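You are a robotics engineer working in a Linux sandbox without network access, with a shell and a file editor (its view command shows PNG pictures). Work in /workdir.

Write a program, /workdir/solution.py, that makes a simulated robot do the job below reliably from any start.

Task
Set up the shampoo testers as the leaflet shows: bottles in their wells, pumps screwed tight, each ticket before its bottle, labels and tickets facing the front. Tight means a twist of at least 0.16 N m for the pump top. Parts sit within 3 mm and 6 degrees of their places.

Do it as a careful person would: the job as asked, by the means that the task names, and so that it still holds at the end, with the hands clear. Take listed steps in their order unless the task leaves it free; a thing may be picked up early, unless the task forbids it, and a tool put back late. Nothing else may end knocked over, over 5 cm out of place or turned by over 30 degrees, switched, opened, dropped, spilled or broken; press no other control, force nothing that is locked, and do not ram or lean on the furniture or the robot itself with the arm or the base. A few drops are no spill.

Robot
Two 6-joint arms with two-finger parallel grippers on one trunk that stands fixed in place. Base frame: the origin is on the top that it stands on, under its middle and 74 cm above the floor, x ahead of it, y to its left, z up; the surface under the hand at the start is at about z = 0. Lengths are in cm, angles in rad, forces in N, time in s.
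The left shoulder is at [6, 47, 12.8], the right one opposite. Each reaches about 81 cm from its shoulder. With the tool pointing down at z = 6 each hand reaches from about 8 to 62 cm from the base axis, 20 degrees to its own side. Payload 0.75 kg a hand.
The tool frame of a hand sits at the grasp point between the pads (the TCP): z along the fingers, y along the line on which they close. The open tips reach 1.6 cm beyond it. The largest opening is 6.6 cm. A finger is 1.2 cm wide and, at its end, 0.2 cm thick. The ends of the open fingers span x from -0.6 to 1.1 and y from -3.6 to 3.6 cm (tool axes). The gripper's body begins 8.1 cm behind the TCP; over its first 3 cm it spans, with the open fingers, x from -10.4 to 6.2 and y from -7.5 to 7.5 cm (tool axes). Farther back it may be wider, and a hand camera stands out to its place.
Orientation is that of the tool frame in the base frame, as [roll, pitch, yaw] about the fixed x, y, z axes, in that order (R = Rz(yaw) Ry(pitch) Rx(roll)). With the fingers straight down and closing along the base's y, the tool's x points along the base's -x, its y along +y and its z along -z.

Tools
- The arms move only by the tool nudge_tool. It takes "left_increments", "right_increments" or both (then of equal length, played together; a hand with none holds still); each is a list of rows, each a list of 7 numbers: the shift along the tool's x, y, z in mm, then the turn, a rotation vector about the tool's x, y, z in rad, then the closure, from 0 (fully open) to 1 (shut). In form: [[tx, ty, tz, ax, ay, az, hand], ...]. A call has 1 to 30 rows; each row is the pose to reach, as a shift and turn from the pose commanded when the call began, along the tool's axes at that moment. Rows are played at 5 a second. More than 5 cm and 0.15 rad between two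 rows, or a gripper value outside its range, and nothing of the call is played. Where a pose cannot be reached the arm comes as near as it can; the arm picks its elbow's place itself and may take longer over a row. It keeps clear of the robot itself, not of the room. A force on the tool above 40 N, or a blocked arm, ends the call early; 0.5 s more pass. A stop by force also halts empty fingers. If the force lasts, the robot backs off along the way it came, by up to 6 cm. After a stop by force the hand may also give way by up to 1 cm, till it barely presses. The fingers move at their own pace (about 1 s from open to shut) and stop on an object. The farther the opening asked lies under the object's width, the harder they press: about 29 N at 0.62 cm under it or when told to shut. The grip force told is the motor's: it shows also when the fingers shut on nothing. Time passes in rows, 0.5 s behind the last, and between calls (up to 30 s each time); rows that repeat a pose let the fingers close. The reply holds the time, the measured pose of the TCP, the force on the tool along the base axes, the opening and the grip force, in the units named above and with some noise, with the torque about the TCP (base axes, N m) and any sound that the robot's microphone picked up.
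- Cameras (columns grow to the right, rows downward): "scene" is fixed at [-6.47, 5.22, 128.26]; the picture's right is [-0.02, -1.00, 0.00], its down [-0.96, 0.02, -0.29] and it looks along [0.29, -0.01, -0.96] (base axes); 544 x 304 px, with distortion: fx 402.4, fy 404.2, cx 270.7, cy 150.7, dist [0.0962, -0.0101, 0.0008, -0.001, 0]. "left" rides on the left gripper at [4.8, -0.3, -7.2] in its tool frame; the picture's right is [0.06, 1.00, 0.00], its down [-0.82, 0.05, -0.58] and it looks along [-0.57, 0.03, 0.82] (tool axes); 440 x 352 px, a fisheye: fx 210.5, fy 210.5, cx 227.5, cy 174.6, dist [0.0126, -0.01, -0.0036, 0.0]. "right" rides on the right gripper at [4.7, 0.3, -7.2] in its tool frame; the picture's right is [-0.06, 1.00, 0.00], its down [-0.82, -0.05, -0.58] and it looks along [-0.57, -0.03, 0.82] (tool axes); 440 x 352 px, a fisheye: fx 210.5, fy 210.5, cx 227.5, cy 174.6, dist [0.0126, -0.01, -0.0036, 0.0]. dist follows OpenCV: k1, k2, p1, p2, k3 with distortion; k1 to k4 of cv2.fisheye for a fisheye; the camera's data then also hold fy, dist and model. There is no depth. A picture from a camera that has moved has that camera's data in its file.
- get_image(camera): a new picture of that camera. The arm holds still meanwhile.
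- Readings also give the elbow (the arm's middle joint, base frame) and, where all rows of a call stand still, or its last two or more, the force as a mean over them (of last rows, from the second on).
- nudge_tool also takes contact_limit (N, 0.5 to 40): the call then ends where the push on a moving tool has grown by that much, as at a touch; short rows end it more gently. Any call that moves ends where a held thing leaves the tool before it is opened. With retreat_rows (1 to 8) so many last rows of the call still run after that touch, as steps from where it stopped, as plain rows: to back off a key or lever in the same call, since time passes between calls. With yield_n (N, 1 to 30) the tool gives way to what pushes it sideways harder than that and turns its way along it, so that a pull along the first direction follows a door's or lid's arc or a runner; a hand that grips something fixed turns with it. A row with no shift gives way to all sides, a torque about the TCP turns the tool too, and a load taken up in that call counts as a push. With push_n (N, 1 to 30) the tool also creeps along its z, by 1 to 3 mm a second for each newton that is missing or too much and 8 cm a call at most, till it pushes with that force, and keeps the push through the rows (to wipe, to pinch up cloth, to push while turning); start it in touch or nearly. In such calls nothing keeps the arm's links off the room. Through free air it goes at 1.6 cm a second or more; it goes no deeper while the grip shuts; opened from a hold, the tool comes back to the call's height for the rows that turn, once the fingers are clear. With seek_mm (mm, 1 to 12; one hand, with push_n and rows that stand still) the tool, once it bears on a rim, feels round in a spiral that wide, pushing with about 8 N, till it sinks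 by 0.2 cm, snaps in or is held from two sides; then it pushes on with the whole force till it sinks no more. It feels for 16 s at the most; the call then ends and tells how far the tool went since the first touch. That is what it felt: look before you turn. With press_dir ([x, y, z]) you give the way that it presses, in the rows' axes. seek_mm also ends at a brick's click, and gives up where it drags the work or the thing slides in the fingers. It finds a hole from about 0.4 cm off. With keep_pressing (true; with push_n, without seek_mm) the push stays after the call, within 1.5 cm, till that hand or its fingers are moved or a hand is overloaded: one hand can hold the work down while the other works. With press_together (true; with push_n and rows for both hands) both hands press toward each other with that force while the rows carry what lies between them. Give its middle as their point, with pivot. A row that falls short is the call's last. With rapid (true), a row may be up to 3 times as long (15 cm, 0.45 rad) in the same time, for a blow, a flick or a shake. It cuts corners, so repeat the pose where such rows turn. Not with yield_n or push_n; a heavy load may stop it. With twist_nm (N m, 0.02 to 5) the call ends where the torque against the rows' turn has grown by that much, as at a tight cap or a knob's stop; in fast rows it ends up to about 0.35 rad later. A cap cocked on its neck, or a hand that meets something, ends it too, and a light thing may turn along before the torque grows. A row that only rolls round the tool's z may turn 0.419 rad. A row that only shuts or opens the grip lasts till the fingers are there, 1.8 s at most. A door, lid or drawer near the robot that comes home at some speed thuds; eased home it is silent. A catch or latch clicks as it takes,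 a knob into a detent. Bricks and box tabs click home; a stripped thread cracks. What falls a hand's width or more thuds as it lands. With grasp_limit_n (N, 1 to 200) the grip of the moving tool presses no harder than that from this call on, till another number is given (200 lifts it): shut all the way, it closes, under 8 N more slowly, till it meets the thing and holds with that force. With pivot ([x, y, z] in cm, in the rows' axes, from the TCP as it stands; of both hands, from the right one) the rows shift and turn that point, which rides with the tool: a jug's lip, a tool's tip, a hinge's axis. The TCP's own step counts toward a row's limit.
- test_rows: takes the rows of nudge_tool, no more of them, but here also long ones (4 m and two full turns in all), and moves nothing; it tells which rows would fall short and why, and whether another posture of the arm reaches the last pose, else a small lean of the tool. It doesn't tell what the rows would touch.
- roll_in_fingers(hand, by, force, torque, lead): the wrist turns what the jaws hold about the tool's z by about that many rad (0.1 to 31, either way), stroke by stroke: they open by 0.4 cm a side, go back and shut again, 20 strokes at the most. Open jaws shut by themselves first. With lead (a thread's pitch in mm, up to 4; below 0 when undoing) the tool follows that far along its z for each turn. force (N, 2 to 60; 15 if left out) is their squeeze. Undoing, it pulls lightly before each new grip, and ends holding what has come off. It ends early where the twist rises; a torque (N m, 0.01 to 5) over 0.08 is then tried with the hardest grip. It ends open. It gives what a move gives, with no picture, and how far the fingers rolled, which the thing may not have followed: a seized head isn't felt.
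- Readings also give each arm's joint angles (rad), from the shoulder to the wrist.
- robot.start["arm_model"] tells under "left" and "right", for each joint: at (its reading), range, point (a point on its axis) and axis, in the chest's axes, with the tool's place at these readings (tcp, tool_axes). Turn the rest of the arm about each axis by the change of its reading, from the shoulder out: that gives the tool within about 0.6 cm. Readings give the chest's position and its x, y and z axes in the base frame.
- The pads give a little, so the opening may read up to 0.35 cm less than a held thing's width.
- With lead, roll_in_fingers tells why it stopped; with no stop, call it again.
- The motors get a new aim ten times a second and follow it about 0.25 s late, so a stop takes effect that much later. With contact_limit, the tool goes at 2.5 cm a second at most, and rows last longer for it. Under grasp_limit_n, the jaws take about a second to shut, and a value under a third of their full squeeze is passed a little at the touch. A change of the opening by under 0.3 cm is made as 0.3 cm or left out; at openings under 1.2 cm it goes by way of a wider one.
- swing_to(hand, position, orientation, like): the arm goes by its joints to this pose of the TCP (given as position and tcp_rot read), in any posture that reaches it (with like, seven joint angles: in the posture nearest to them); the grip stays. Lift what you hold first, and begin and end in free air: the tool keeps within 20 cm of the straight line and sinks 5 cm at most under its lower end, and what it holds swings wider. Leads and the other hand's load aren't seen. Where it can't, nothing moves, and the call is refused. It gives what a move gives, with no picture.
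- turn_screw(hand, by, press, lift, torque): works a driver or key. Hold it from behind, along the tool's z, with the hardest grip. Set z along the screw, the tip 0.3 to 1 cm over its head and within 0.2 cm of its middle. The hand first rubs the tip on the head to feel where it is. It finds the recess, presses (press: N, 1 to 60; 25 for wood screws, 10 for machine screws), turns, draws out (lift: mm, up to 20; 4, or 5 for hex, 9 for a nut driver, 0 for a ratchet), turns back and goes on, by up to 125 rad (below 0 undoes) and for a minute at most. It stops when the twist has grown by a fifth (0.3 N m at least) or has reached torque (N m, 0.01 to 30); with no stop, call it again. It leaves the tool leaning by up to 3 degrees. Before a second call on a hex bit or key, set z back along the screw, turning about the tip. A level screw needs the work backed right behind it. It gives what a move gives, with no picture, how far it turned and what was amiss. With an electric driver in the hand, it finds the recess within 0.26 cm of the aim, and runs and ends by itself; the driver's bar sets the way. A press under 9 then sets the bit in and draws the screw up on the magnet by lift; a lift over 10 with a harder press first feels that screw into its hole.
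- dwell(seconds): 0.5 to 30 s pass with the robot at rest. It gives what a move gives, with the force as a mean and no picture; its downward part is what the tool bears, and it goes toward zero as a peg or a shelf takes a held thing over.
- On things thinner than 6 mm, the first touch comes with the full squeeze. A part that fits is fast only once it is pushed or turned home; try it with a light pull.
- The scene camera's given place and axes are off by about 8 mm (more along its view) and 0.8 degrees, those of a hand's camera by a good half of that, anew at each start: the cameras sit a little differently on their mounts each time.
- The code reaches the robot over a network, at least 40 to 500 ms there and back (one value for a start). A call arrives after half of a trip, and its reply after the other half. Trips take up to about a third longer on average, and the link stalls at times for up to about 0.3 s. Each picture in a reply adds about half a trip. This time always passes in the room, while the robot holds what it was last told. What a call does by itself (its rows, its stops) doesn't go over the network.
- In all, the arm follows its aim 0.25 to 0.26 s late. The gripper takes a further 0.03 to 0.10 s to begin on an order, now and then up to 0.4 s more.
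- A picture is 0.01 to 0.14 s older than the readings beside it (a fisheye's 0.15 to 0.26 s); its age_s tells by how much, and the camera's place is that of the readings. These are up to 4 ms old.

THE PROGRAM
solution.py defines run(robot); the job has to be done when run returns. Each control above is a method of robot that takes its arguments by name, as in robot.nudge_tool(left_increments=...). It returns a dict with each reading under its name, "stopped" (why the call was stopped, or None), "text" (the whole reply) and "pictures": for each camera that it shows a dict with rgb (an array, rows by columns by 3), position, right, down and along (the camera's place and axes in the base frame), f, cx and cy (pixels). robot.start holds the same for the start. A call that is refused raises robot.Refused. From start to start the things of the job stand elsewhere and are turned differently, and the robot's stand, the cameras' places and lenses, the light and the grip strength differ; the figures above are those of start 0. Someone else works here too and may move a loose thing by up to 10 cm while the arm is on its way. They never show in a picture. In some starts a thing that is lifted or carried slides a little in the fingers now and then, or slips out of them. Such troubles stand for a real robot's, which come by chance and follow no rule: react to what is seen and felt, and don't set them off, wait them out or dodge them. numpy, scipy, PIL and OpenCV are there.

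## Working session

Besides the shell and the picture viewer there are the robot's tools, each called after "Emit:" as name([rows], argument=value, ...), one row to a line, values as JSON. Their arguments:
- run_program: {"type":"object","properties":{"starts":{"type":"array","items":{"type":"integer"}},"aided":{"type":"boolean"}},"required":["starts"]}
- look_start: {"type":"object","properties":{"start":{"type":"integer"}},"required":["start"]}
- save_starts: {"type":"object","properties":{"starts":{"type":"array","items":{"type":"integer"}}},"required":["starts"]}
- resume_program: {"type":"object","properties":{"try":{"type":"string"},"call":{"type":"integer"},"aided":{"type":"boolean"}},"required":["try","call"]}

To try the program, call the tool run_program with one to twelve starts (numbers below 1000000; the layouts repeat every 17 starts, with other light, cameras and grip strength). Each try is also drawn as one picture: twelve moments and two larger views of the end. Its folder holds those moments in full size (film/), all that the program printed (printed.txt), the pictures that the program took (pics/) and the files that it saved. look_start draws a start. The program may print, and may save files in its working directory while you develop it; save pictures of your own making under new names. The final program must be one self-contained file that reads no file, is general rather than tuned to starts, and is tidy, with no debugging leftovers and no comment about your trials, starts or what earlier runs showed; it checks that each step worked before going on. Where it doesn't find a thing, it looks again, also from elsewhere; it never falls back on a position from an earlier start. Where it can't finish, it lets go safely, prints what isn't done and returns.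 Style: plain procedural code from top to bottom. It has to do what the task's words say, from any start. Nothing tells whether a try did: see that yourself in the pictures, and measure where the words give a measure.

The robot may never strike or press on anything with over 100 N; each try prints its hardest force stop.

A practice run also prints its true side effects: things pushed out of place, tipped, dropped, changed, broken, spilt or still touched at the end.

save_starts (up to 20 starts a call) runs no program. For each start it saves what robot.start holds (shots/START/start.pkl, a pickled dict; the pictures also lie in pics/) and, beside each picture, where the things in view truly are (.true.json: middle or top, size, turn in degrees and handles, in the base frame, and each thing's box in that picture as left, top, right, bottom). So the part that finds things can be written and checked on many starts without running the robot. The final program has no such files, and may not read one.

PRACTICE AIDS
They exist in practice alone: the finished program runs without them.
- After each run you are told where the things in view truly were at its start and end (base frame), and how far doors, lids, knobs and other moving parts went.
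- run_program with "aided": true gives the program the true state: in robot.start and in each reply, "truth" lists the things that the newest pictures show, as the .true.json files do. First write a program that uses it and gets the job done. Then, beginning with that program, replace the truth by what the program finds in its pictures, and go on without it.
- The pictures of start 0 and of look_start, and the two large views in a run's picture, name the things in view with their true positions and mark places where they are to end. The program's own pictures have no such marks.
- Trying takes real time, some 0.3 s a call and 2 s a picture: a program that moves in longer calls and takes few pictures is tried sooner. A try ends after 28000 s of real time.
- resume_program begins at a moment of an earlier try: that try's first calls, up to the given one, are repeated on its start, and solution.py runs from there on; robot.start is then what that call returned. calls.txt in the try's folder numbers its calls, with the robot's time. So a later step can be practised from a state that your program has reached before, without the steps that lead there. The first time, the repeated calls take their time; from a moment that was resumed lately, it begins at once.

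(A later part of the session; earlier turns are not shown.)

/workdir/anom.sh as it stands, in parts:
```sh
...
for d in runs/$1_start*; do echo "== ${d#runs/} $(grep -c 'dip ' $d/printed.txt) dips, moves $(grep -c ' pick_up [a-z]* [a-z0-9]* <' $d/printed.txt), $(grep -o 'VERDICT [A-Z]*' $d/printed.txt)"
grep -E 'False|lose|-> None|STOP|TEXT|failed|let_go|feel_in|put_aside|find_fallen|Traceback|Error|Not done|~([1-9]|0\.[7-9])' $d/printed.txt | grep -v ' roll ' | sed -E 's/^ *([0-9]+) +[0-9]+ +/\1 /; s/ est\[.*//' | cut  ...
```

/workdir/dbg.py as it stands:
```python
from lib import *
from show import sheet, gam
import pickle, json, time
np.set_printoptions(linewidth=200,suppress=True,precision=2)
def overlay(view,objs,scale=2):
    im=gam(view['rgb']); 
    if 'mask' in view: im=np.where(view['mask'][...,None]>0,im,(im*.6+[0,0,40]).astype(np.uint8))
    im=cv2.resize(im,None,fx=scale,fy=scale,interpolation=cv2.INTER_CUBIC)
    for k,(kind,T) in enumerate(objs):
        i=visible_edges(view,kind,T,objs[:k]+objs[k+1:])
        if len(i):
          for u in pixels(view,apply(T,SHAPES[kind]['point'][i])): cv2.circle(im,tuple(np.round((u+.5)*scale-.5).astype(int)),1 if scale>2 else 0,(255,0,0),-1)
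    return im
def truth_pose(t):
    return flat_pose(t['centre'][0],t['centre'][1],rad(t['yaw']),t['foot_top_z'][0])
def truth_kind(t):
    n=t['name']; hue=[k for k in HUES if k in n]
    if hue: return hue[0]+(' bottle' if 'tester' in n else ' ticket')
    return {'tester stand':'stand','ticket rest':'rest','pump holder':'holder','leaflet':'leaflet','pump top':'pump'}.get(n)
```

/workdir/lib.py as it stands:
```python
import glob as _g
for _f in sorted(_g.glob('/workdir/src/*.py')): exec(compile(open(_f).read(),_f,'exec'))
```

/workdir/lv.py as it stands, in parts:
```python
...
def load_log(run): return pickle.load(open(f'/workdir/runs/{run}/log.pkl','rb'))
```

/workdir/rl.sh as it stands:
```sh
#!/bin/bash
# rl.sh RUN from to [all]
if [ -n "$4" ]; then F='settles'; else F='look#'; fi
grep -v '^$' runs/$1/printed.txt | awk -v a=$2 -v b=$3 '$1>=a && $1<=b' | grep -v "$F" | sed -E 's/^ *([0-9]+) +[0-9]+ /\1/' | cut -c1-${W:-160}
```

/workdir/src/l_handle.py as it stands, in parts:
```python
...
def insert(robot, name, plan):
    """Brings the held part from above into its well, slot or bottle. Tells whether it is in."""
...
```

Emit:
run_program(starts=[131,132,133,134,135], aided=true)

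```text
start 131: the program ran to its end; ended at 1424 s after 705 calls; force stops 0; side effects: none; picture: runs/058_start131/film.png
truly, at the start (base frame, cm): tester stand middle [33.7, -1.3, 1.7], turned -91.0 degrees; wild fig tester middle [36.3, 27.2, 5.3], turned -70.0 degrees; wild fig ticket middle [23.2, -2.6, 3.1], turned -88.0 degrees; olive leaf tester middle [48.1, 24.8, 5.3], turned -141.0 degrees; olive leaf ticket middle [23.4, -10.1, 3.1], turned -88.0 degrees; almond tester middle [28.9, 19.4, 5.3], turned -8.0 degrees; almond ticket middle [23.0, 4.9, 3.1], turned -88.0 degrees; pump top middle [22.6, -31.5, 1.5], turned 76.0 degrees; pump top middle [13.5, -17.0, 1.3], turned 171.0 degrees; pump top middle [48.0, 1.5, 1.3], turned 93.0 degrees; pump holder middle [32.9, -28.1, 4.9], turned -93.0 degrees; ticket rest middle [23.2, -2.6, 1.1], turned -88.0 degrees; lane divider middle [36.5, 37.0, 5.9], turned 0.0 degrees; divider rest middle [36.5, 37.0, 1.5], turned 0.0 degrees; leaflet middle [63.3, -4.8, 13.3], turned -94.0 degrees; new bud box middle [36.8, 48.2, 3.8], turned -93.0 degrees
truly, at the end (base frame, cm): tester stand middle [33.7, -1.3, 1.7], turned -91.0 degrees; wild fig tester middle [35.7, 8.2, 6.1], turned -89.0 degrees; wild fig ticket middle [29.3, 8.2, 4.2], turned -91.0 degrees; olive leaf tester middle [35.6, -1.4, 6.1], turned -92.0 degrees; olive leaf ticket middle [29.2, -1.2, 4.2], turned -91.0 degrees; almond tester middle [35.4, -10.8, 6.1], turned -91.0 degrees; almond ticket middle [29.0, -10.6, 4.2], turned -91.0 degrees; pump top middle [22.6, -31.5, 1.5], turned 76.0 degrees; pump top middle [13.5, -17.0, 1.2], turned 171.0 degrees; pump top middle [48.0, 1.5, 1.3], turned 93.0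 degrees; new bud box middle [28.0, 48.2, 3.8], turned 86.0 degrees; new bud box middle [36.8, 48.2, 3.8], turned -93.0 degrees; lane divider middle [36.5, 37.0, 5.9], turned 0.0 degrees; pump holder middle [32.9, -28.1, 4.9], turned -93.0 degrees; divider rest middle [36.5, 37.0, 1.5], turned 0.0 degrees; new bud box middle [45.6, 48.2, 3.8], turned -82.0 degrees
:76/108 est[9.36 -4.62 3.80 yaw-0 tilt0] true[9.38 -4.64 foot3.7 yaw0 tilt1]
 688  1397    look#124 W stand:75/147 almond t:89/46 est[9.45 -4.63 3.76 yaw-0 tilt0] true[9.28 -4.64 foot3.8 yaw0 tilt1]
 692  1402    dip [0.06 0.02 1.13] Fz 2.2
 694  1404    look#125 almond t:64/15 stand:78/101 est[9.56 -4.63 2.70 yaw0 tilt0] true[9.48 -4.64 foot2.7 yaw0 tilt1]
 696  1405    look#126 W stand:63/137 almond t:92/31 est[9.64 -4.64 2.62 yaw0 tilt0] true[9.48 -4.64 foot2.7 yaw0 tilt1]
 697  1407    lower 0 -> True -0.09 Fz 10.6
 702  1413    look#127 stand:62/141! almond t:90/44 est[9.52 -4.65 1.60 yaw0 tilt0] true[9.38 -4.54 foot1.6 yaw0 tilt0]
 702  1413   locate almond ticket -> True 
 702  1413  RESULT almond ticket True
VERDICT FAIL 1424s 705 calls fb 0.1/2/0 ft 0.1/0/0 fp None! ob 0.2/-1/0 ot 0.2/0/180! op None! ab 0.1/0/0 at 0.2/0/0 ap None!
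settles 39 err pct [0.1  0.14 0.2  0.29] calls 1.1 {'left': array([ 4., 13.,  5.,  1.,  4.,  7.]), 'right': array([ 4., 12.,  8.,  3.,  2.,  4.])}

start 132: the program ran to its end; ended at 1046 s after 519 calls; force stops 0; side effects: none; picture: runs/058_start132/film.png
truly, at the start (base frame, cm): tester stand middle [33.6, 9.9, 1.7], turned -90.0 degrees; wild fig tester middle [36.8, 31.3, 5.3], turned -51.0 degrees; wild fig ticket middle [19.9, 9.9, 3.1], turned -92.0 degrees; olive leaf tester middle [44.7, 30.6, 5.3], turned -36.0 degrees; olive leaf ticket middle [19.6, 2.4, 3.1], turned -92.0 degrees; almond tester middle [26.0, 38.7, 5.3], turned 74.0 degrees; almond ticket middle [20.2, 17.4, 3.1], turned -92.0 degrees; pump top middle [25.9, -12.6, 1.3], turned -33.0 degrees; pump top middle [28.0, -23.8, 0.8], turned -154.0 degrees; pump top middle [48.6, -6.5, 1.3], turned 51.0 degrees; pump holder middle [37.3, -15.3, 4.9], turned -90.0 degrees; lane divider middle [36.5, 47.0, 5.9], turned 0.0 degrees; divider rest middle [36.5, 47.0, 1.5], turned 0.0 degrees; new bud box middle [45.6, 58.2, 3.8], turned -82.0 degrees; new bud box middle [36.8, 58.2, 3.8], turned -93.0 degrees; leaflet middle [64.2, 8.1, 13.3], turned -90.0 degrees
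truly, at the end (base frame, cm): tester stand middle [33.6, 9.9, 1.7], turned -90.0 degrees; wild fig tester middle [35.5, 19.4, 6.1], turned -90.0 degrees; wild fig ticket middle [29.0, 19.5, 4.2], turned -91.0 degrees; olive leaf tester middle [35.4, 9.8, 6.1], turned -90.0 degrees; olive leaf ticket middle [29.1, 10.0, 4.2], turned -90.0 degrees; almond tester middle [35.3, 0.3, 6.1], turned -91.0 degrees; almond ticket middle [28.9, 0.4, 4.2], turned 89.0 degrees; pump top middle [25.9, -12.6, 1.3], turned -33.0 degrees; pump top middle [28.0, -23.8, 0.8], turned -154.0 degrees; pump top middle [48.6, -6.5, 1.3], turned 51.0 degrees; new bud box middle [28.0, 58.2, 3.8], turned 86.0 degrees; lane divider middle [36.5, 47.0, 5.9], turned 0.0 degrees; divider rest middle [36.5, 47.0, 1.5], turned 0.0 degrees; new bud box middle [36.8, 58.2, 3.8], turned -93.0 degrees; new bud box middle [45.6, 58.2, 3.8], turned -82.0 degrees; pump holder middle [37.3, -15.3, 4.9], turned -90.0 degrees
yaw0 tilt0] true[9.60 -4.60 foot3.6 yaw180 tilt180]
 503  1021    look#103 W stand:87/133 almond t:66/55 est[9.48 -4.64 3.62 yaw0 tilt0] true[9.60 -4.60 foot3.6 yaw180 tilt180]
 506  1026    dip [-0.1  -0.02  0.99] Fz 2.0
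 508  1027    look#104 almond t:41/12 stand:68/94 est[9.39 -4.68 2.56 yaw0 tilt0] true[9.50 -4.70 foot2.6 yaw180 tilt180]
 510  1029    look#105 W stand:77/125 almond t:60/40~0.7,0 est[9.38 -4.70 1.82 yaw0 tilt0] true[9.50 -4.70 foot2.5 yaw180 tilt180]
 511  1031    lower 0 -> True -0.57 Fz 1.4
 516  1036    look#106 stand:81/134 almond t:50/53 est[9.42 -4.65 1.61 yaw-0 tilt0] true[9.50 -4.70 foot1.6 yaw179 tilt180]
 516  1036   locate almond ticket -> True 
 516  1036  RESULT almond ticket True
VERDICT FAIL 1046s 519 calls fb 0.1/0/0 ft 0.1/-1/0 fp None! ob 0.1/0/0 ot 0.2/0/3 op None! ab 0.1/-1/0 at 0.1/179/180! ap None!
settles 37 err pct [0.1  0.13 0.16 0.22] calls 0.9 {'left': array([ 5., 12., 10.,  2.,  3.,  7.]), 'right': array([ 4., 12.,  8.,  2.,  3.,  6.])}

start 133: the program ran to its end; ended at 1288 s after 605 calls; force stops 0; side effects: none; picture: runs/058_start133/film.png
truly, at the start (base frame, cm): tester stand middle [37.2, -2.2, 1.7], turned -72.0 degrees; wild fig tester middle [35.9, 23.5, 5.3], turned 22.0 degrees; wild fig ticket middle [23.0, -1.0, 3.1], turned -90.0 degrees; olive leaf tester middle [49.3, 22.8, 5.3], turned -128.0 degrees; olive leaf ticket middle [23.0, -8.5, 3.1], turned -90.0 degrees; almond tester middle [18.5, 16.8, 5.3], turned -61.0 degrees; almond ticket middle [23.0, 6.5, 3.1], turned -90.0 degrees; pump top middle [18.7, -26.4, 1.3], turned 165.0 degrees; pump top middle [15.5, -18.6, 1.3], turned -156.0 degrees; pump top middle [53.6, -32.3, 1.3], turned -49.0 degrees; ticket rest middle [23.0, -1.0, 1.1], turned -90.0 degrees; pump holder middle [36.0, -29.9, 4.9], turned -92.0 degrees; leaflet middle [63.7, -7.4, 13.3], turned -92.0 degrees; lane divider middle [36.5, 37.0, 5.9], turned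 0.0 degrees; divider rest middle [36.5, 37.0, 1.5], turned 0.0 degrees
truly, at the end (base frame, cm): tester stand middle [37.2, -2.2, 1.7], turned -72.0 degrees; wild fig tester middle [36.0, 7.3, 6.1], turned -73.0 degrees; wild fig ticket middle [30.0, 5.4, 4.2], turned -72.0 degrees; olive leaf tester middle [38.9, -1.7, 6.1], turned -73.0 degrees; olive leaf ticket middle [32.8, -3.7, 4.2], turned -72.0 degrees; almond tester middle [41.8, -10.7, 6.1], turned -75.0 degrees; almond ticket middle [11.0, 11.3, 0.2], turned 30.0 degrees; pump top middle [18.7, -26.4, 1.3], turned 165.0 degrees; pump top middle [15.5, -18.6, 1.3], turned -156.0 degrees; pump top middle [53.6, -32.3, 1.3], turned -49.0 degrees; new bud box middle [28.0, 48.2, 3.8], turned 86.0 degrees; lane divider middle [36.5, 37.0, 5.9], turned 0.0 degrees; new bud box middle [36.8, 48.2, 3.8], turned -93.0 degrees; divider rest middle [36.5, 37.0, 1.5], turned 0.0 degrees; pump holder middle [36.0, -29.9, 4.9], turned -92.0 degrees; new bud box middle [45.6, 48.2, 3.8], turned -82.0 degrees
 -> True 0.17 Fz 20.8
 583  1237    look#114 stand:88/60 almond t:97/77 
 583  1237   locate almond ticket -> True 
 583  1237   plan_move almond ticket rest -> <left tilt90 w6.0 c6.0 [12.  9.]> (20s)
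 583  1237   pick_up almond ticket <left tilt90 w6.0 c6.0 [12.  9.]>
 587  1260    look#115 stand:90/61 almond t:97/75 
 590  1264    look#116 stand:90/56 almond t:98/91 
 593  1270    grip almond ticket open 5.95 tipz 0.13 Fz 15.5
 596  1273    look#117 stand:76/48 almond t:96/88 
 596  1273   put_down almond ticket <left tilt90 w6.0 c6.0 [12.  9.]>
 598  1278    lower 0 -> True 0.15 Fz 18.8
 603  1283    look#118 stand:90/60 almond t:98/77 
 603  1283  put_in_place -> False 
 603  1283  RESULT almond ticket False
VERDICT FAIL 1288s 605 calls fb 0.1/-1/0 ft 0.2/0/0 fp None! ob 0.1/-1/0 ot 0.1/0/0 op None! ab 0.0/-3/0 at 34.7/102/90! ap None!
settles 47 err pct [0.1  0.15 0.19 0.3 ] calls 0.9 {'left': array([ 4., 12.,  5.,  3.,  2.,  4.]), 'right': array([ 6., 15., 11.,  2.,  3.,  6.])}

start 134: the program ran to its end; ended at 1253 s after 580 calls; force stops 0; side effects: none; picture: runs/058_start134/film.png
truly, at the start (base frame, cm): tester stand middle [29.5, -1.0, 1.7], turned -90.0 degrees; wild fig tester middle [31.9, 23.4, 5.3], turned -76.0 degrees; wild fig ticket middle [14.0, 1.7, 3.1], turned -104.0 degrees; olive leaf tester middle [43.0, 16.4, 5.3], turned -111.0 degrees; olive leaf ticket middle [12.1, -5.5, 3.1], turned -104.0 degrees; almond tester middle [18.5, 23.9, 5.3], turned 3.0 degrees; almond ticket middle [15.9, 9.0, 3.1], turned -104.0 degrees; pump top middle [43.7, 0.8, 1.3], turned -90.0 degrees; pump top middle [21.7, -31.7, 1.3], turned -4.0 degrees; pump top middle [28.2, -29.5, 1.2], turned 48.0 degrees; pump holder middle [25.1, -25.7, 4.9], turned -89.0 degrees; leaflet middle [58.6, 1.0, 13.3], turned -86.0 degrees; ticket rest middle [14.0, 1.7, 1.1], turned -104.0 degrees; lane divider middle [31.5, 37.0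, 5.9], turned 0.0 degrees; divider rest middle [31.5, 37.0, 1.5], turned 0.0 degrees
truly, at the end (base frame, cm): tester stand middle [29.5, -1.0, 1.7], turned -90.0 degrees; wild fig tester middle [31.3, 8.5, 6.1], turned -91.0 degrees; wild fig ticket middle [19.0, 23.1, 0.2], turned -30.0 degrees; olive leaf tester middle [31.3, -1.1, 6.1], turned -90.0 degrees; olive leaf ticket middle [24.9, -1.0, 4.2], turned -89.0 degrees; almond tester middle [31.4, -10.5, 6.1], turned -90.0 degrees; almond ticket middle [24.9, -10.6, 4.2], turned -90.0 degrees; pump top middle [43.7, 0.8, 1.3], turned -90.0 degrees; pump top middle [21.7, -31.7, 1.3], turned -4.0 degrees; pump top middle [28.2, -29.5, 1.2], turned 48.0 degrees; new bud box middle [23.0, 48.2, 3.8], turned 86.0 degrees; lane divider middle [31.5, 37.0, 5.9], turned 0.0 degrees; new bud box middle [31.8, 48.2, 3.8], turned -93.0 degrees; divider rest middle [31.5, 37.0, 1.5], turned 0.0 degrees; pump holder middle [25.1, -25.7, 4.9], turned -89.0 degrees; new bud box middle [40.6, 48.2, 3.8], turned -82.0 degrees
/97~0.2,0 est[9.65 -4.62 3.69 yaw0 tilt0] true[9.50 -4.60 foot3.6 yaw1 tilt0]
 563  1225    look#110 W stand:88/115 almond t:69/28 est[9.65 -4.62 3.73 yaw0 tilt0] true[9.50 -4.60 foot3.6 yaw1 tilt0]
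 567  1231    dip [0.21 0.07 1.33] Fz 1.6
 569  1232    look#111 almond t:84/21 stand:84/100 est[9.71 -4.56 2.88 yaw-0 tilt0] true[9.60 -4.60 foot2.7 yaw0 tilt1]
 571  1233    look#112 W stand:88/104 almond t:78/13 est[9.64 -4.56 2.83 yaw-0 tilt0] true[9.60 -4.60 foot2.7 yaw0 tilt1]
 572  1236    lower 0 -> True 0.14 Fz 9.3
 577  1241    look#113 stand:87/114 almond t:72/22 est[9.53 -4.65 1.60 yaw0 tilt0] true[9.60 -4.60 foot1.6 yaw0 tilt0]
 577  1241   locate almond ticket -> True 
 577  1241  RESULT almond ticket True
VERDICT FAIL 1253s 580 calls fb 0.1/-1/0 ft 16.2/60/90! fp None! ob 0.1/0/0 ot 0.0/1/0 op None! ab 0.1/0/0 at 0.1/0/0 ap None!
settles 41 err pct [0.11 0.15 0.17 0.23] calls 0.9 {'left': array([ 7., 11.,  4.,  5.,  4.,  6.]), 'right': array([ 5., 12.,  6.,  1.,  2.,  6.])}

start 135: the program ran to its end; ended at 1267 s after 644 calls; force stops 0; side effects: none; picture: runs/058_start135/film.png
truly, at the start (base frame, cm): tester stand middle [35.3, 13.3, 1.7], turned -90.0 degrees; wild fig tester middle [34.1, 40.6, 5.3], turned -68.0 degrees; wild fig ticket middle [20.3, 16.8, 3.1], turned -81.0 degrees; olive leaf tester middle [50.6, 37.1, 5.3], turned -150.0 degrees; olive leaf ticket middle [21.4, 9.4, 3.1], turned -81.0 degrees; almond tester middle [23.7, 33.7, 5.3], turned -34.0 degrees; almond ticket middle [19.2, 24.2, 3.1], turned -81.0 degrees; pump top middle [31.4, -19.3, 0.8], turned -124.0 degrees; pump top middle [48.9, 6.9, 1.3], turned -19.0 degrees; pump top middle [19.0, -3.9, 1.3], turned -7.0 degrees; ticket rest middle [20.3, 16.8, 1.1], turned -81.0 degrees; lane divider middle [36.5, 52.0, 5.9], turned 0.0 degrees; pump holder middle [35.1, -11.0, 4.9], turned -85.0 degrees; divider rest middle [36.5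, 52.0, 1.5], turned 0.0 degrees; new bud box middle [28.0, 63.2, 3.8], turned 86.0 degrees
truly, at the end (base frame, cm): tester stand middle [35.3, 13.3, 1.7], turned -90.0 degrees; wild fig tester middle [37.2, 22.7, 6.1], turned -90.0 degrees; wild fig ticket middle [30.7, 22.9, 4.2], turned -90.0 degrees; olive leaf tester middle [37.0, 13.3, 6.1], turned -91.0 degrees; olive leaf ticket middle [30.7, 13.4, 4.2], turned -90.0 degrees; almond tester middle [37.1, 3.8, 6.1], turned -90.0 degrees; almond ticket middle [30.7, 3.9, 4.2], turned -90.0 degrees; pump top middle [31.4, -19.3, 0.8], turned -124.0 degrees; pump top middle [48.9, 6.9, 1.3], turned -19.0 degrees; pump top middle [19.0, -3.9, 1.3], turned -7.0 degrees; lane divider middle [36.5, 52.0, 5.9], turned 0.0 degrees; new bud box middle [28.0, 63.2, 3.8], turned 86.0 degrees; divider rest middle [36.5, 52.0, 1.5], turned 0.0 degrees; new bud box middle [36.8, 63.2, 3.8], turned -93.0 degrees; ticket rest middle [20.1, 16.9, 1.1], turned -82.0 degrees; new bud box middle [45.6, 63.2, 3.8], turned -82.0 degrees
lmond t:60/24 est[9.56 -4.69 3.80 yaw0 tilt0] true[9.50 -4.70 foot3.6 yaw0 tilt1]
 628  1240    dip [0.01 0.01 1.33] Fz 2.1
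 630  1241    look#121 almond t:91/13 stand:74/103 est[9.51 -4.64 2.90 yaw0 tilt0] true[9.40 -4.70 foot2.7 yaw0 tilt1]
 632  1242    look#122 W stand:91/105 almond t:67/11! est[9.50 -4.64 2.87 yaw0 tilt0] true[9.40 -4.70 foot2.7 yaw0 tilt1]
 633  1245    lower 0 -> True 0.14 Fz 10.5
 638  1251    look#123 stand:90/106 almond t:41/16! est[9.50 -4.65 1.60 yaw0 tilt0] true[9.40 -4.60 foot1.6 yaw0 tilt0]
 642  1262    look#124 stand:43/94! almond t:92/61 est[9.49 -4.64 1.62 yaw-0 tilt1] true[9.40 -4.60 foot1.6 yaw0 tilt0]
 642  1262   locate almond ticket -> True 
 642  1262  RESULT almond ticket True
VERDICT FAIL 1267s 644 calls fb 0.2/0/0 ft 0.1/0/0 fp None! ob 0.0/-1/0 ot 0.1/0/0 op None! ab 0.1/0/0 at 0.1/0/0 ap None!
settles 43 err pct [0.11 0.15 0.19 0.29] calls 1.1 {'left': array([ 6., 11.,  6.,  2.,  2.,  7.]), 'right': array([ 4., 11.,  9.,  2.,  3.,  6.])}
```

```bash
cd /workdir; for d in runs/058_start*; do echo "== $d"; grep -E 'DROP|RESULT.*False|find_fallen|plan_move|study -> False|put_down -> F|pick_up -> F|STOP|grip .*ticket open [1-9]' $d/printed.txt | grep -v -E 'plan_move .* (stand) -> <.* final' | sed -E 's/^ *([0-9]+) +[0-9]+ +/\1 /; s/plan_move [a-z]+ //; s/ +/ /g' | cut -c1-110; done
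```

```text
== runs/058_start131
119 DROP fig bottle from [-15.21 1.63 8.02] to [-26.05 2.79 2.2 ] tilt 90 yaw -163.0
119 put_down -> False 
138 find_fallen fig bottle True 0.73 [34.35 19.57 2.24] [ 0.47 0.88 -0.02] (27s)
142 bottle stand -> <left tilt75 w4.3 c4.1 [21. 24.]> (8s)
288 DROP fig ticket from [ 1.44 -10.67 9.33] to [ 1.37 -10.36 3.1 ] tilt 2 yaw -89.0
288 put_down -> False 
307 find_fallen fig ticket True 0.76 [22.74 -2.76 0.63] [0.04 0. 1. ] (15s)
376 DROP olive ticket from [ 8. -9.75 15.04] to [ -1.74 -19.63 0.2 ] tilt 90 yaw -134.0
376 put_down -> False 
395 find_fallen olive ticket True 0.86 [15.42 -1.25 0.33] [-0.72 0.69 -0.05] (12s)
419 study -> False 
461 find_fallen olive ticket True 0.84 [15.47 -1.32 0.43] [-0.72 0.69 -0.05] (11s)
486 study -> False 
529 find_fallen olive ticket True 0.84 [15.46 -1.3 0.42] [-0.72 0.7 -0.04] (13s)
548 ticket rest -> <left tilt90 w6.0 c1.8 [24. 24.]> (8s)
558 grip olive ticket open 5.93 tipz 0.07 Fz 6.0
568 ticket rest -> <right tilt42 w6.0 c0.8 final> 
582 grip olive ticket open 5.93 tipz 0.78 Fz 5.4
== runs/058_start132
187 DROP almond bottle from [-27.84 -7.61 3.91] to [-27.96 -7.43 5.3 ] tilt 1 yaw 68.0
187 put_down -> False 
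207 find_fallen almond bottle True 0.94 [26.37 37.85 0.01] [-0.01 -0. 1. ] (26s)
301 DROP olive ticket from [ 6.1 -11.92 3.67] to [ 5.95 -12.01 2.6 ] tilt 2 yaw -93.0
301 put_down -> False 
320 find_fallen olive ticket True 0.60 [21.86 3.85 0.03] [-0.04 0. 1. ] (15s)
381 DROP almond ticket from [ -3.68 -11.55 11.36] to [ 1.75 -9.53 1.4 ] tilt 70 yaw -72.0
381 put_down -> False 
400 find_fallen almond ticket True 0.93 [22.02 7.21 2.34] [ 0.87 0.33 -0.37] (36s)
403 ticket rest -> <right tilt125 w6.0 c2.2 [12. 12.]> 
415 grip almond ticket open 5.94 tipz 1.12 Fz 2.8
426 ticket rest -> <left tilt68 w6.0 c0.5 final> 
440 grip almond ticket open 5.95 tipz 0.04 Fz 17.8
== runs/058_start133
114 STOP nudge_tool stopped in row 1 (left hand): the held thing left the tool; the commanded pose is now the 
117 DROP fig bottle from [-24.92 5.85 3.56] to [-24.31 6.57 5.3 ] tilt 1 yaw 15.0
117 put_down -> False 
136 find_fallen fig bottle True 0.78 [35.66 23.23 -0.04] [-0. 0.01 1. ] (36s)
264 DROP fig ticket from [ -5.19 -13.31 4.27] to [ -5.3 -12.95 3.1 ] tilt 1 yaw -90.0
264 put_down -> False 
283 find_fallen fig ticket True 0.77 [22.57 -0.93 0.54] [ 0. -0.01 1. ] (36s)
392 DROP almond ticket from [-11.91 -10.87 4.27] to [-10.59 -16.38 0.2 ] tilt 90 yaw -93.0
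392 put_down -> False 
412 find_fallen almond ticket True 0.92 [15.12 3.09 0.12] [ 1. -0.06 -0.01] (30s)
416 ticket rest -> <right tilt90 w6.0 c6.0 [12. 6.]> (18s)
428 grip almond ticket open 5.94 tipz 0.12 Fz 10.7
438 ticket rest -> <left tilt90 w6.0 c6.0 [12. 9.]> (19s)
450 grip almond ticket open 5.94 tipz 0.14 Fz 14.2
460 ticket rest -> <left tilt90 w6.0 c6.0 [12. 9.]> (21s)
471 grip almond ticket open 5.95 tipz 0.12 Fz 11.8
481 ticket rest -> <left tilt90 w6.0 c6.0 [12. 9.]> (22s)
492 grip almond ticket open 5.95 tipz 0.14 Fz 11.1
502 ticket rest -> <left tilt90 w6.0 c6.0 [12. 9.]> (21s)
512 grip almond ticket open 5.95 tipz 0.16 Fz 10.1
522 ticket rest -> <left tilt90 w6.0 c6.0 [12. 9.]> (20s)
532 grip almond ticket open 5.95 tipz 0.13 Fz 12.3
542 ticket rest -> <left tilt90 w6.0 c6.0 [12. 9.]> (21s)
552 grip almond ticket open 5.95 tipz 0.13 Fz 14.9
562 ticket rest -> <left tilt90 w6.0 c6.0 [12. 9.]> (22s)
573 grip almond ticket open 5.95 tipz 0.13 Fz 14.4
583 ticket rest -> <left tilt90 w6.0 c6.0 [12. 9.]> (20s)
593 grip almond ticket open 5.95 tipz 0.13 Fz 15.5
603 RESULT almond ticket False
== runs/058_start134
116 DROP fig bottle from [-9.76 1.72 9.22] to [-9.46 1.66 6.1 ] tilt 0 yaw -91.0
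116 put_down -> False 
135 find_fallen fig bottle True 0.86 [31.38 8.49 0.78] [0.01 0.01 1. ] (21s)
228 DROP fig ticket from [-7.84 -6.68 6.48] to [-7.55 -9.27 0.2 ] tilt 90 yaw -97.0
228 put_down -> False 
247 find_fallen fig ticket True 0.81 [17.88 7.2 0.13] [ 0.99 -0.13 0.03] (31s)
254 ticket rest -> <left tilt90 w6.0 c6.0 [18. 21.]> (18s)
268 grip fig ticket open 5.94 tipz 0.06 Fz 9.8
278 ticket rest -> <left tilt90 w5.2 c6.0 [18. 21.]> (18s)
289 grip fig ticket open 5.16 tipz 0.06 Fz 16.5
299 ticket rest -> <left tilt90 w5.2 c6.0 [18. 21.]> (17s)
309 grip fig ticket open 5.16 tipz 0.07 Fz 19.5
319 ticket rest -> <left tilt90 w5.2 c6.0 [18. 21.]> (19s)
330 grip fig ticket open 5.16 tipz 0.1 Fz 14.5
340 ticket rest -> <left tilt90 w5.2 c6.0 [18. 21.]> (18s)
351 grip fig ticket open 5.13 tipz 0.1 Fz 15.9
361 ticket rest -> <left tilt90 w5.2 c6.0 [18. 21.]> (16s)
371 grip fig ticket open 5.16 tipz 0.06 Fz 15.3
381 ticket rest -> <left tilt90 w5.2 c6.0 [18. 21.]> (17s)
391 grip fig ticket open 5.16 tipz 0.04 Fz 16.1
401 ticket rest -> <left tilt90 w5.2 c6.0 [18. 21.]> (17s)
411 grip fig ticket open 5.16 tipz 0.05 Fz 18.1
421 ticket rest -> <left tilt90 w5.2 c6.0 [18. 21.]> (17s)
431 grip fig ticket open 5.16 tipz 0.06 Fz 17.3
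441 RESULT fig ticket False
502 DROP almond ticket from [-10.06 -13.9 3.15] to [ -9.79 -14. 3.1 ] tilt 0 yaw -105.0
505 pick_up -> False 
521 find_fallen almond ticket True 0.51 [ 1.6 20.74 12.72] [0.03 1. 0. ] (29s)
530 study -> False 
== runs/058_start135
148 DROP olive bottle from [-23.32 14.63 3.99] to [-22.47 13.37 5.3 ] tilt 1 yaw -142.0
148 put_down -> False 
166 find_fallen olive bottle True 0.70 [49.01 36.18 -0.01] [0. 0.01 1. ] (27s)
257 DROP fig ticket from [-6.87 -8.58 4.95] to [-6.88 -9.15 0.2 ] tilt 90 yaw -90.0
257 put_down -> False 
275 find_fallen fig ticket True 0.84 [24.06 20.24 0.2 ] [ 1. 0. -0.01] (14s)
278 ticket rest -> <left tilt90 w6.0 c1.4 [12. 15.]> 
293 grip fig ticket open 5.96 tipz 0.08 Fz 18.2
304 ticket rest -> <left tilt68 w6.0 c0.4 final> 
319 grip fig ticket open 5.96 tipz 0.19 Fz 12.9
403 DROP olive ticket from [ 2.87 -11.6 3.77] to [ 1.98 -9.47 0.2 ] tilt 90 yaw -95.0
403 put_down -> False 
422 find_fallen olive ticket True 0.85 [29.16 11.24 0.06] [-1. 0.07 0.02] (10s)
447 study -> False 
488 find_fallen olive ticket True 0.79 [23.95 11.62 0.37] [ 1. -0.08 -0.05] (13s)
491 ticket rest -> <left tilt90 w6.0 c1.7 [12. 15.]> 
501 grip olive ticket open 5.96 tipz 0.05 Fz 10.2
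512 ticket rest -> <left tilt68 w6.0 c0.4 final> 
523 grip olive ticket open 5.92 tipz 0.21 Fz 10.5
```

```bash
cd /workdir; W=100 ./rl.sh 058_start131 395 420 all | head -12;  W=100 ./rl.sh 058_start135 422 447 all | grep -E 'label' | head -4; W=100 ./rl.sh 058_start131 530 548 all | tail -7; grep -n -A6 'def facing' src/*.py; cat lv.py | head -20
```

```text
395  look#73 stand:68/158 
395  recheck_fixtures  -> None 
395  find_fallen olive ticket True 0.86 [15.42 -1.25  0.33] [-0.72  0.69 -0.05] (12s)
395  study olive ticket
398   look#74 olive ti:90/50 
398   find_label olive ticket [ 0.   -0.11] unclear
401   look#75 olive ti:90/50~0.1,3 
401   find_label olive ticket [ 0.   -0.15] unclear
405   look#76 olive ti:63/54 
405   find_label olive ticket [ 0.   -0.17] unclear
408   go_to off 0.69 [0.33 0.35 0.49]
410   look#77 stand:53/82! olive ti:62/52 
426   find_label olive ticket [ 0.   -0.25] unclear
430   find_label olive ticket [ 0.   -0.22] unclear
433   find_label olive ticket [ 0.   -0.21] unclear
436   find_label olive ticket [ 0.   -0.16] unclear
545   find_label olive ticket [ 0.   -0.24] unclear
548   look#93 olive ti:93/57 
548   find_label olive ticket [ 0.   -0.26] ok
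548  confirm olive ticket -> True (15s)
548  locate olive ticket -> True (51s)
548  plan_move olive ticket rest -> <left tilt90 w6.0 c1.8 [24. 24.]> (8s)
548  pick_up olive ticket <left tilt90 w6.0 c1.8 [24. 24.]>
src/e_match.py:194:def facing(eye, T):
src/e_match.py-195-    """The cosine under which a ticket's face is seen."""
src/e_match.py-196-    return abs(unit(eye - apply(T, [0, 0, 3])) @ T[:3, 1])
src/e_match.py-197-
src/e_match.py-198-
src/e_match.py-199-def least_error(views, kind, T):
src/e_match.py-200-    """What a match cannot tell: seen edge-on, a ticket does not show how it sits in its plane."""
"""views and things from a run's log"""
import lib,sys
from dbg import *
def view_of(e):
    old=lib.free_pixels,lib.place
    lib.free_pixels=lambda v,c:e['mask']; lib.place=lambda n:e['pose']
    belief.setdefault('reply',{})
    try: return lib.make_view(e['pic'],e['h'])
    finally: lib.free_pixels,lib.place=old
def things_of(e):
    nodes.clear(); belief.update(P=np.zeros((0,0)),clutter=[],failed=[]); k=0
    for kind,T in e['objs']:
        n=kind.replace('body','bottle').replace('card','ticket')
        if 'pump' in kind: k+=1; n=f'pump {k+3}'
        add_node(n,T,spread(.05,.3),None,kind)
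def load_log(run): return pickle.load(open(f'/workdir/runs/{run}/log.pkl','rb'))
```

```bash
cd /workdir && grep -h 'find_label.*ticket' runs/056_start*/printed.txt | sed -E 's/.*find_label ([a-z]+) ticket/\1/; s/ +/ /g' | sort | tr '\n' ';'; python - <<'E'
import sys; sys.path.insert(0,'/workdir')
from lv import *
import cv2
L=load_log('058_start131'); ims=[L[i]['pic']['rgb'] for i in (74,75,93,96)]
L=load_log('058_start132'); ims+=[L[i]['pic']['rgb'] for i in (80,103,105,106)]
cv2.imwrite('tmp/a.png',np.vstack([np.hstack(ims[:4]),np.hstack(ims[4:])])[...,::-1])
E
```

```text
almond [-0.43 0.46] ok;almond [-0.44 0.43] ok;almond [-0.46 0.42] ok;almond [-0.47 0.35] ok;almond [-0.47 0.37] ok;almond [-0.47 0.42] ok;almond [-0.48 0.44] ok;almond [-0.48 0.45] ok;fig [-0.39 0.16] ok;fig [-0.39 0.22] ok;fig [-0.4 0.45] ok;fig [-0.41 0.36] ok;fig [-0.41 0.39] ok;fig [-0.41 0.46] ok;fig [-0.47 0.43] ok;fig [-0.47 0.47] ok;olive [-0.44 0.36] ok;olive [-0.44 0.45] ok;olive [-0.44 0.46] ok;olive [-0.46 0.46] ok;olive [-0.46 0.48] ok;olive [-0.47 0.2 ] ok;olive [-0.48 0.45] ok;olive [-0.48 0.46] ok;
```

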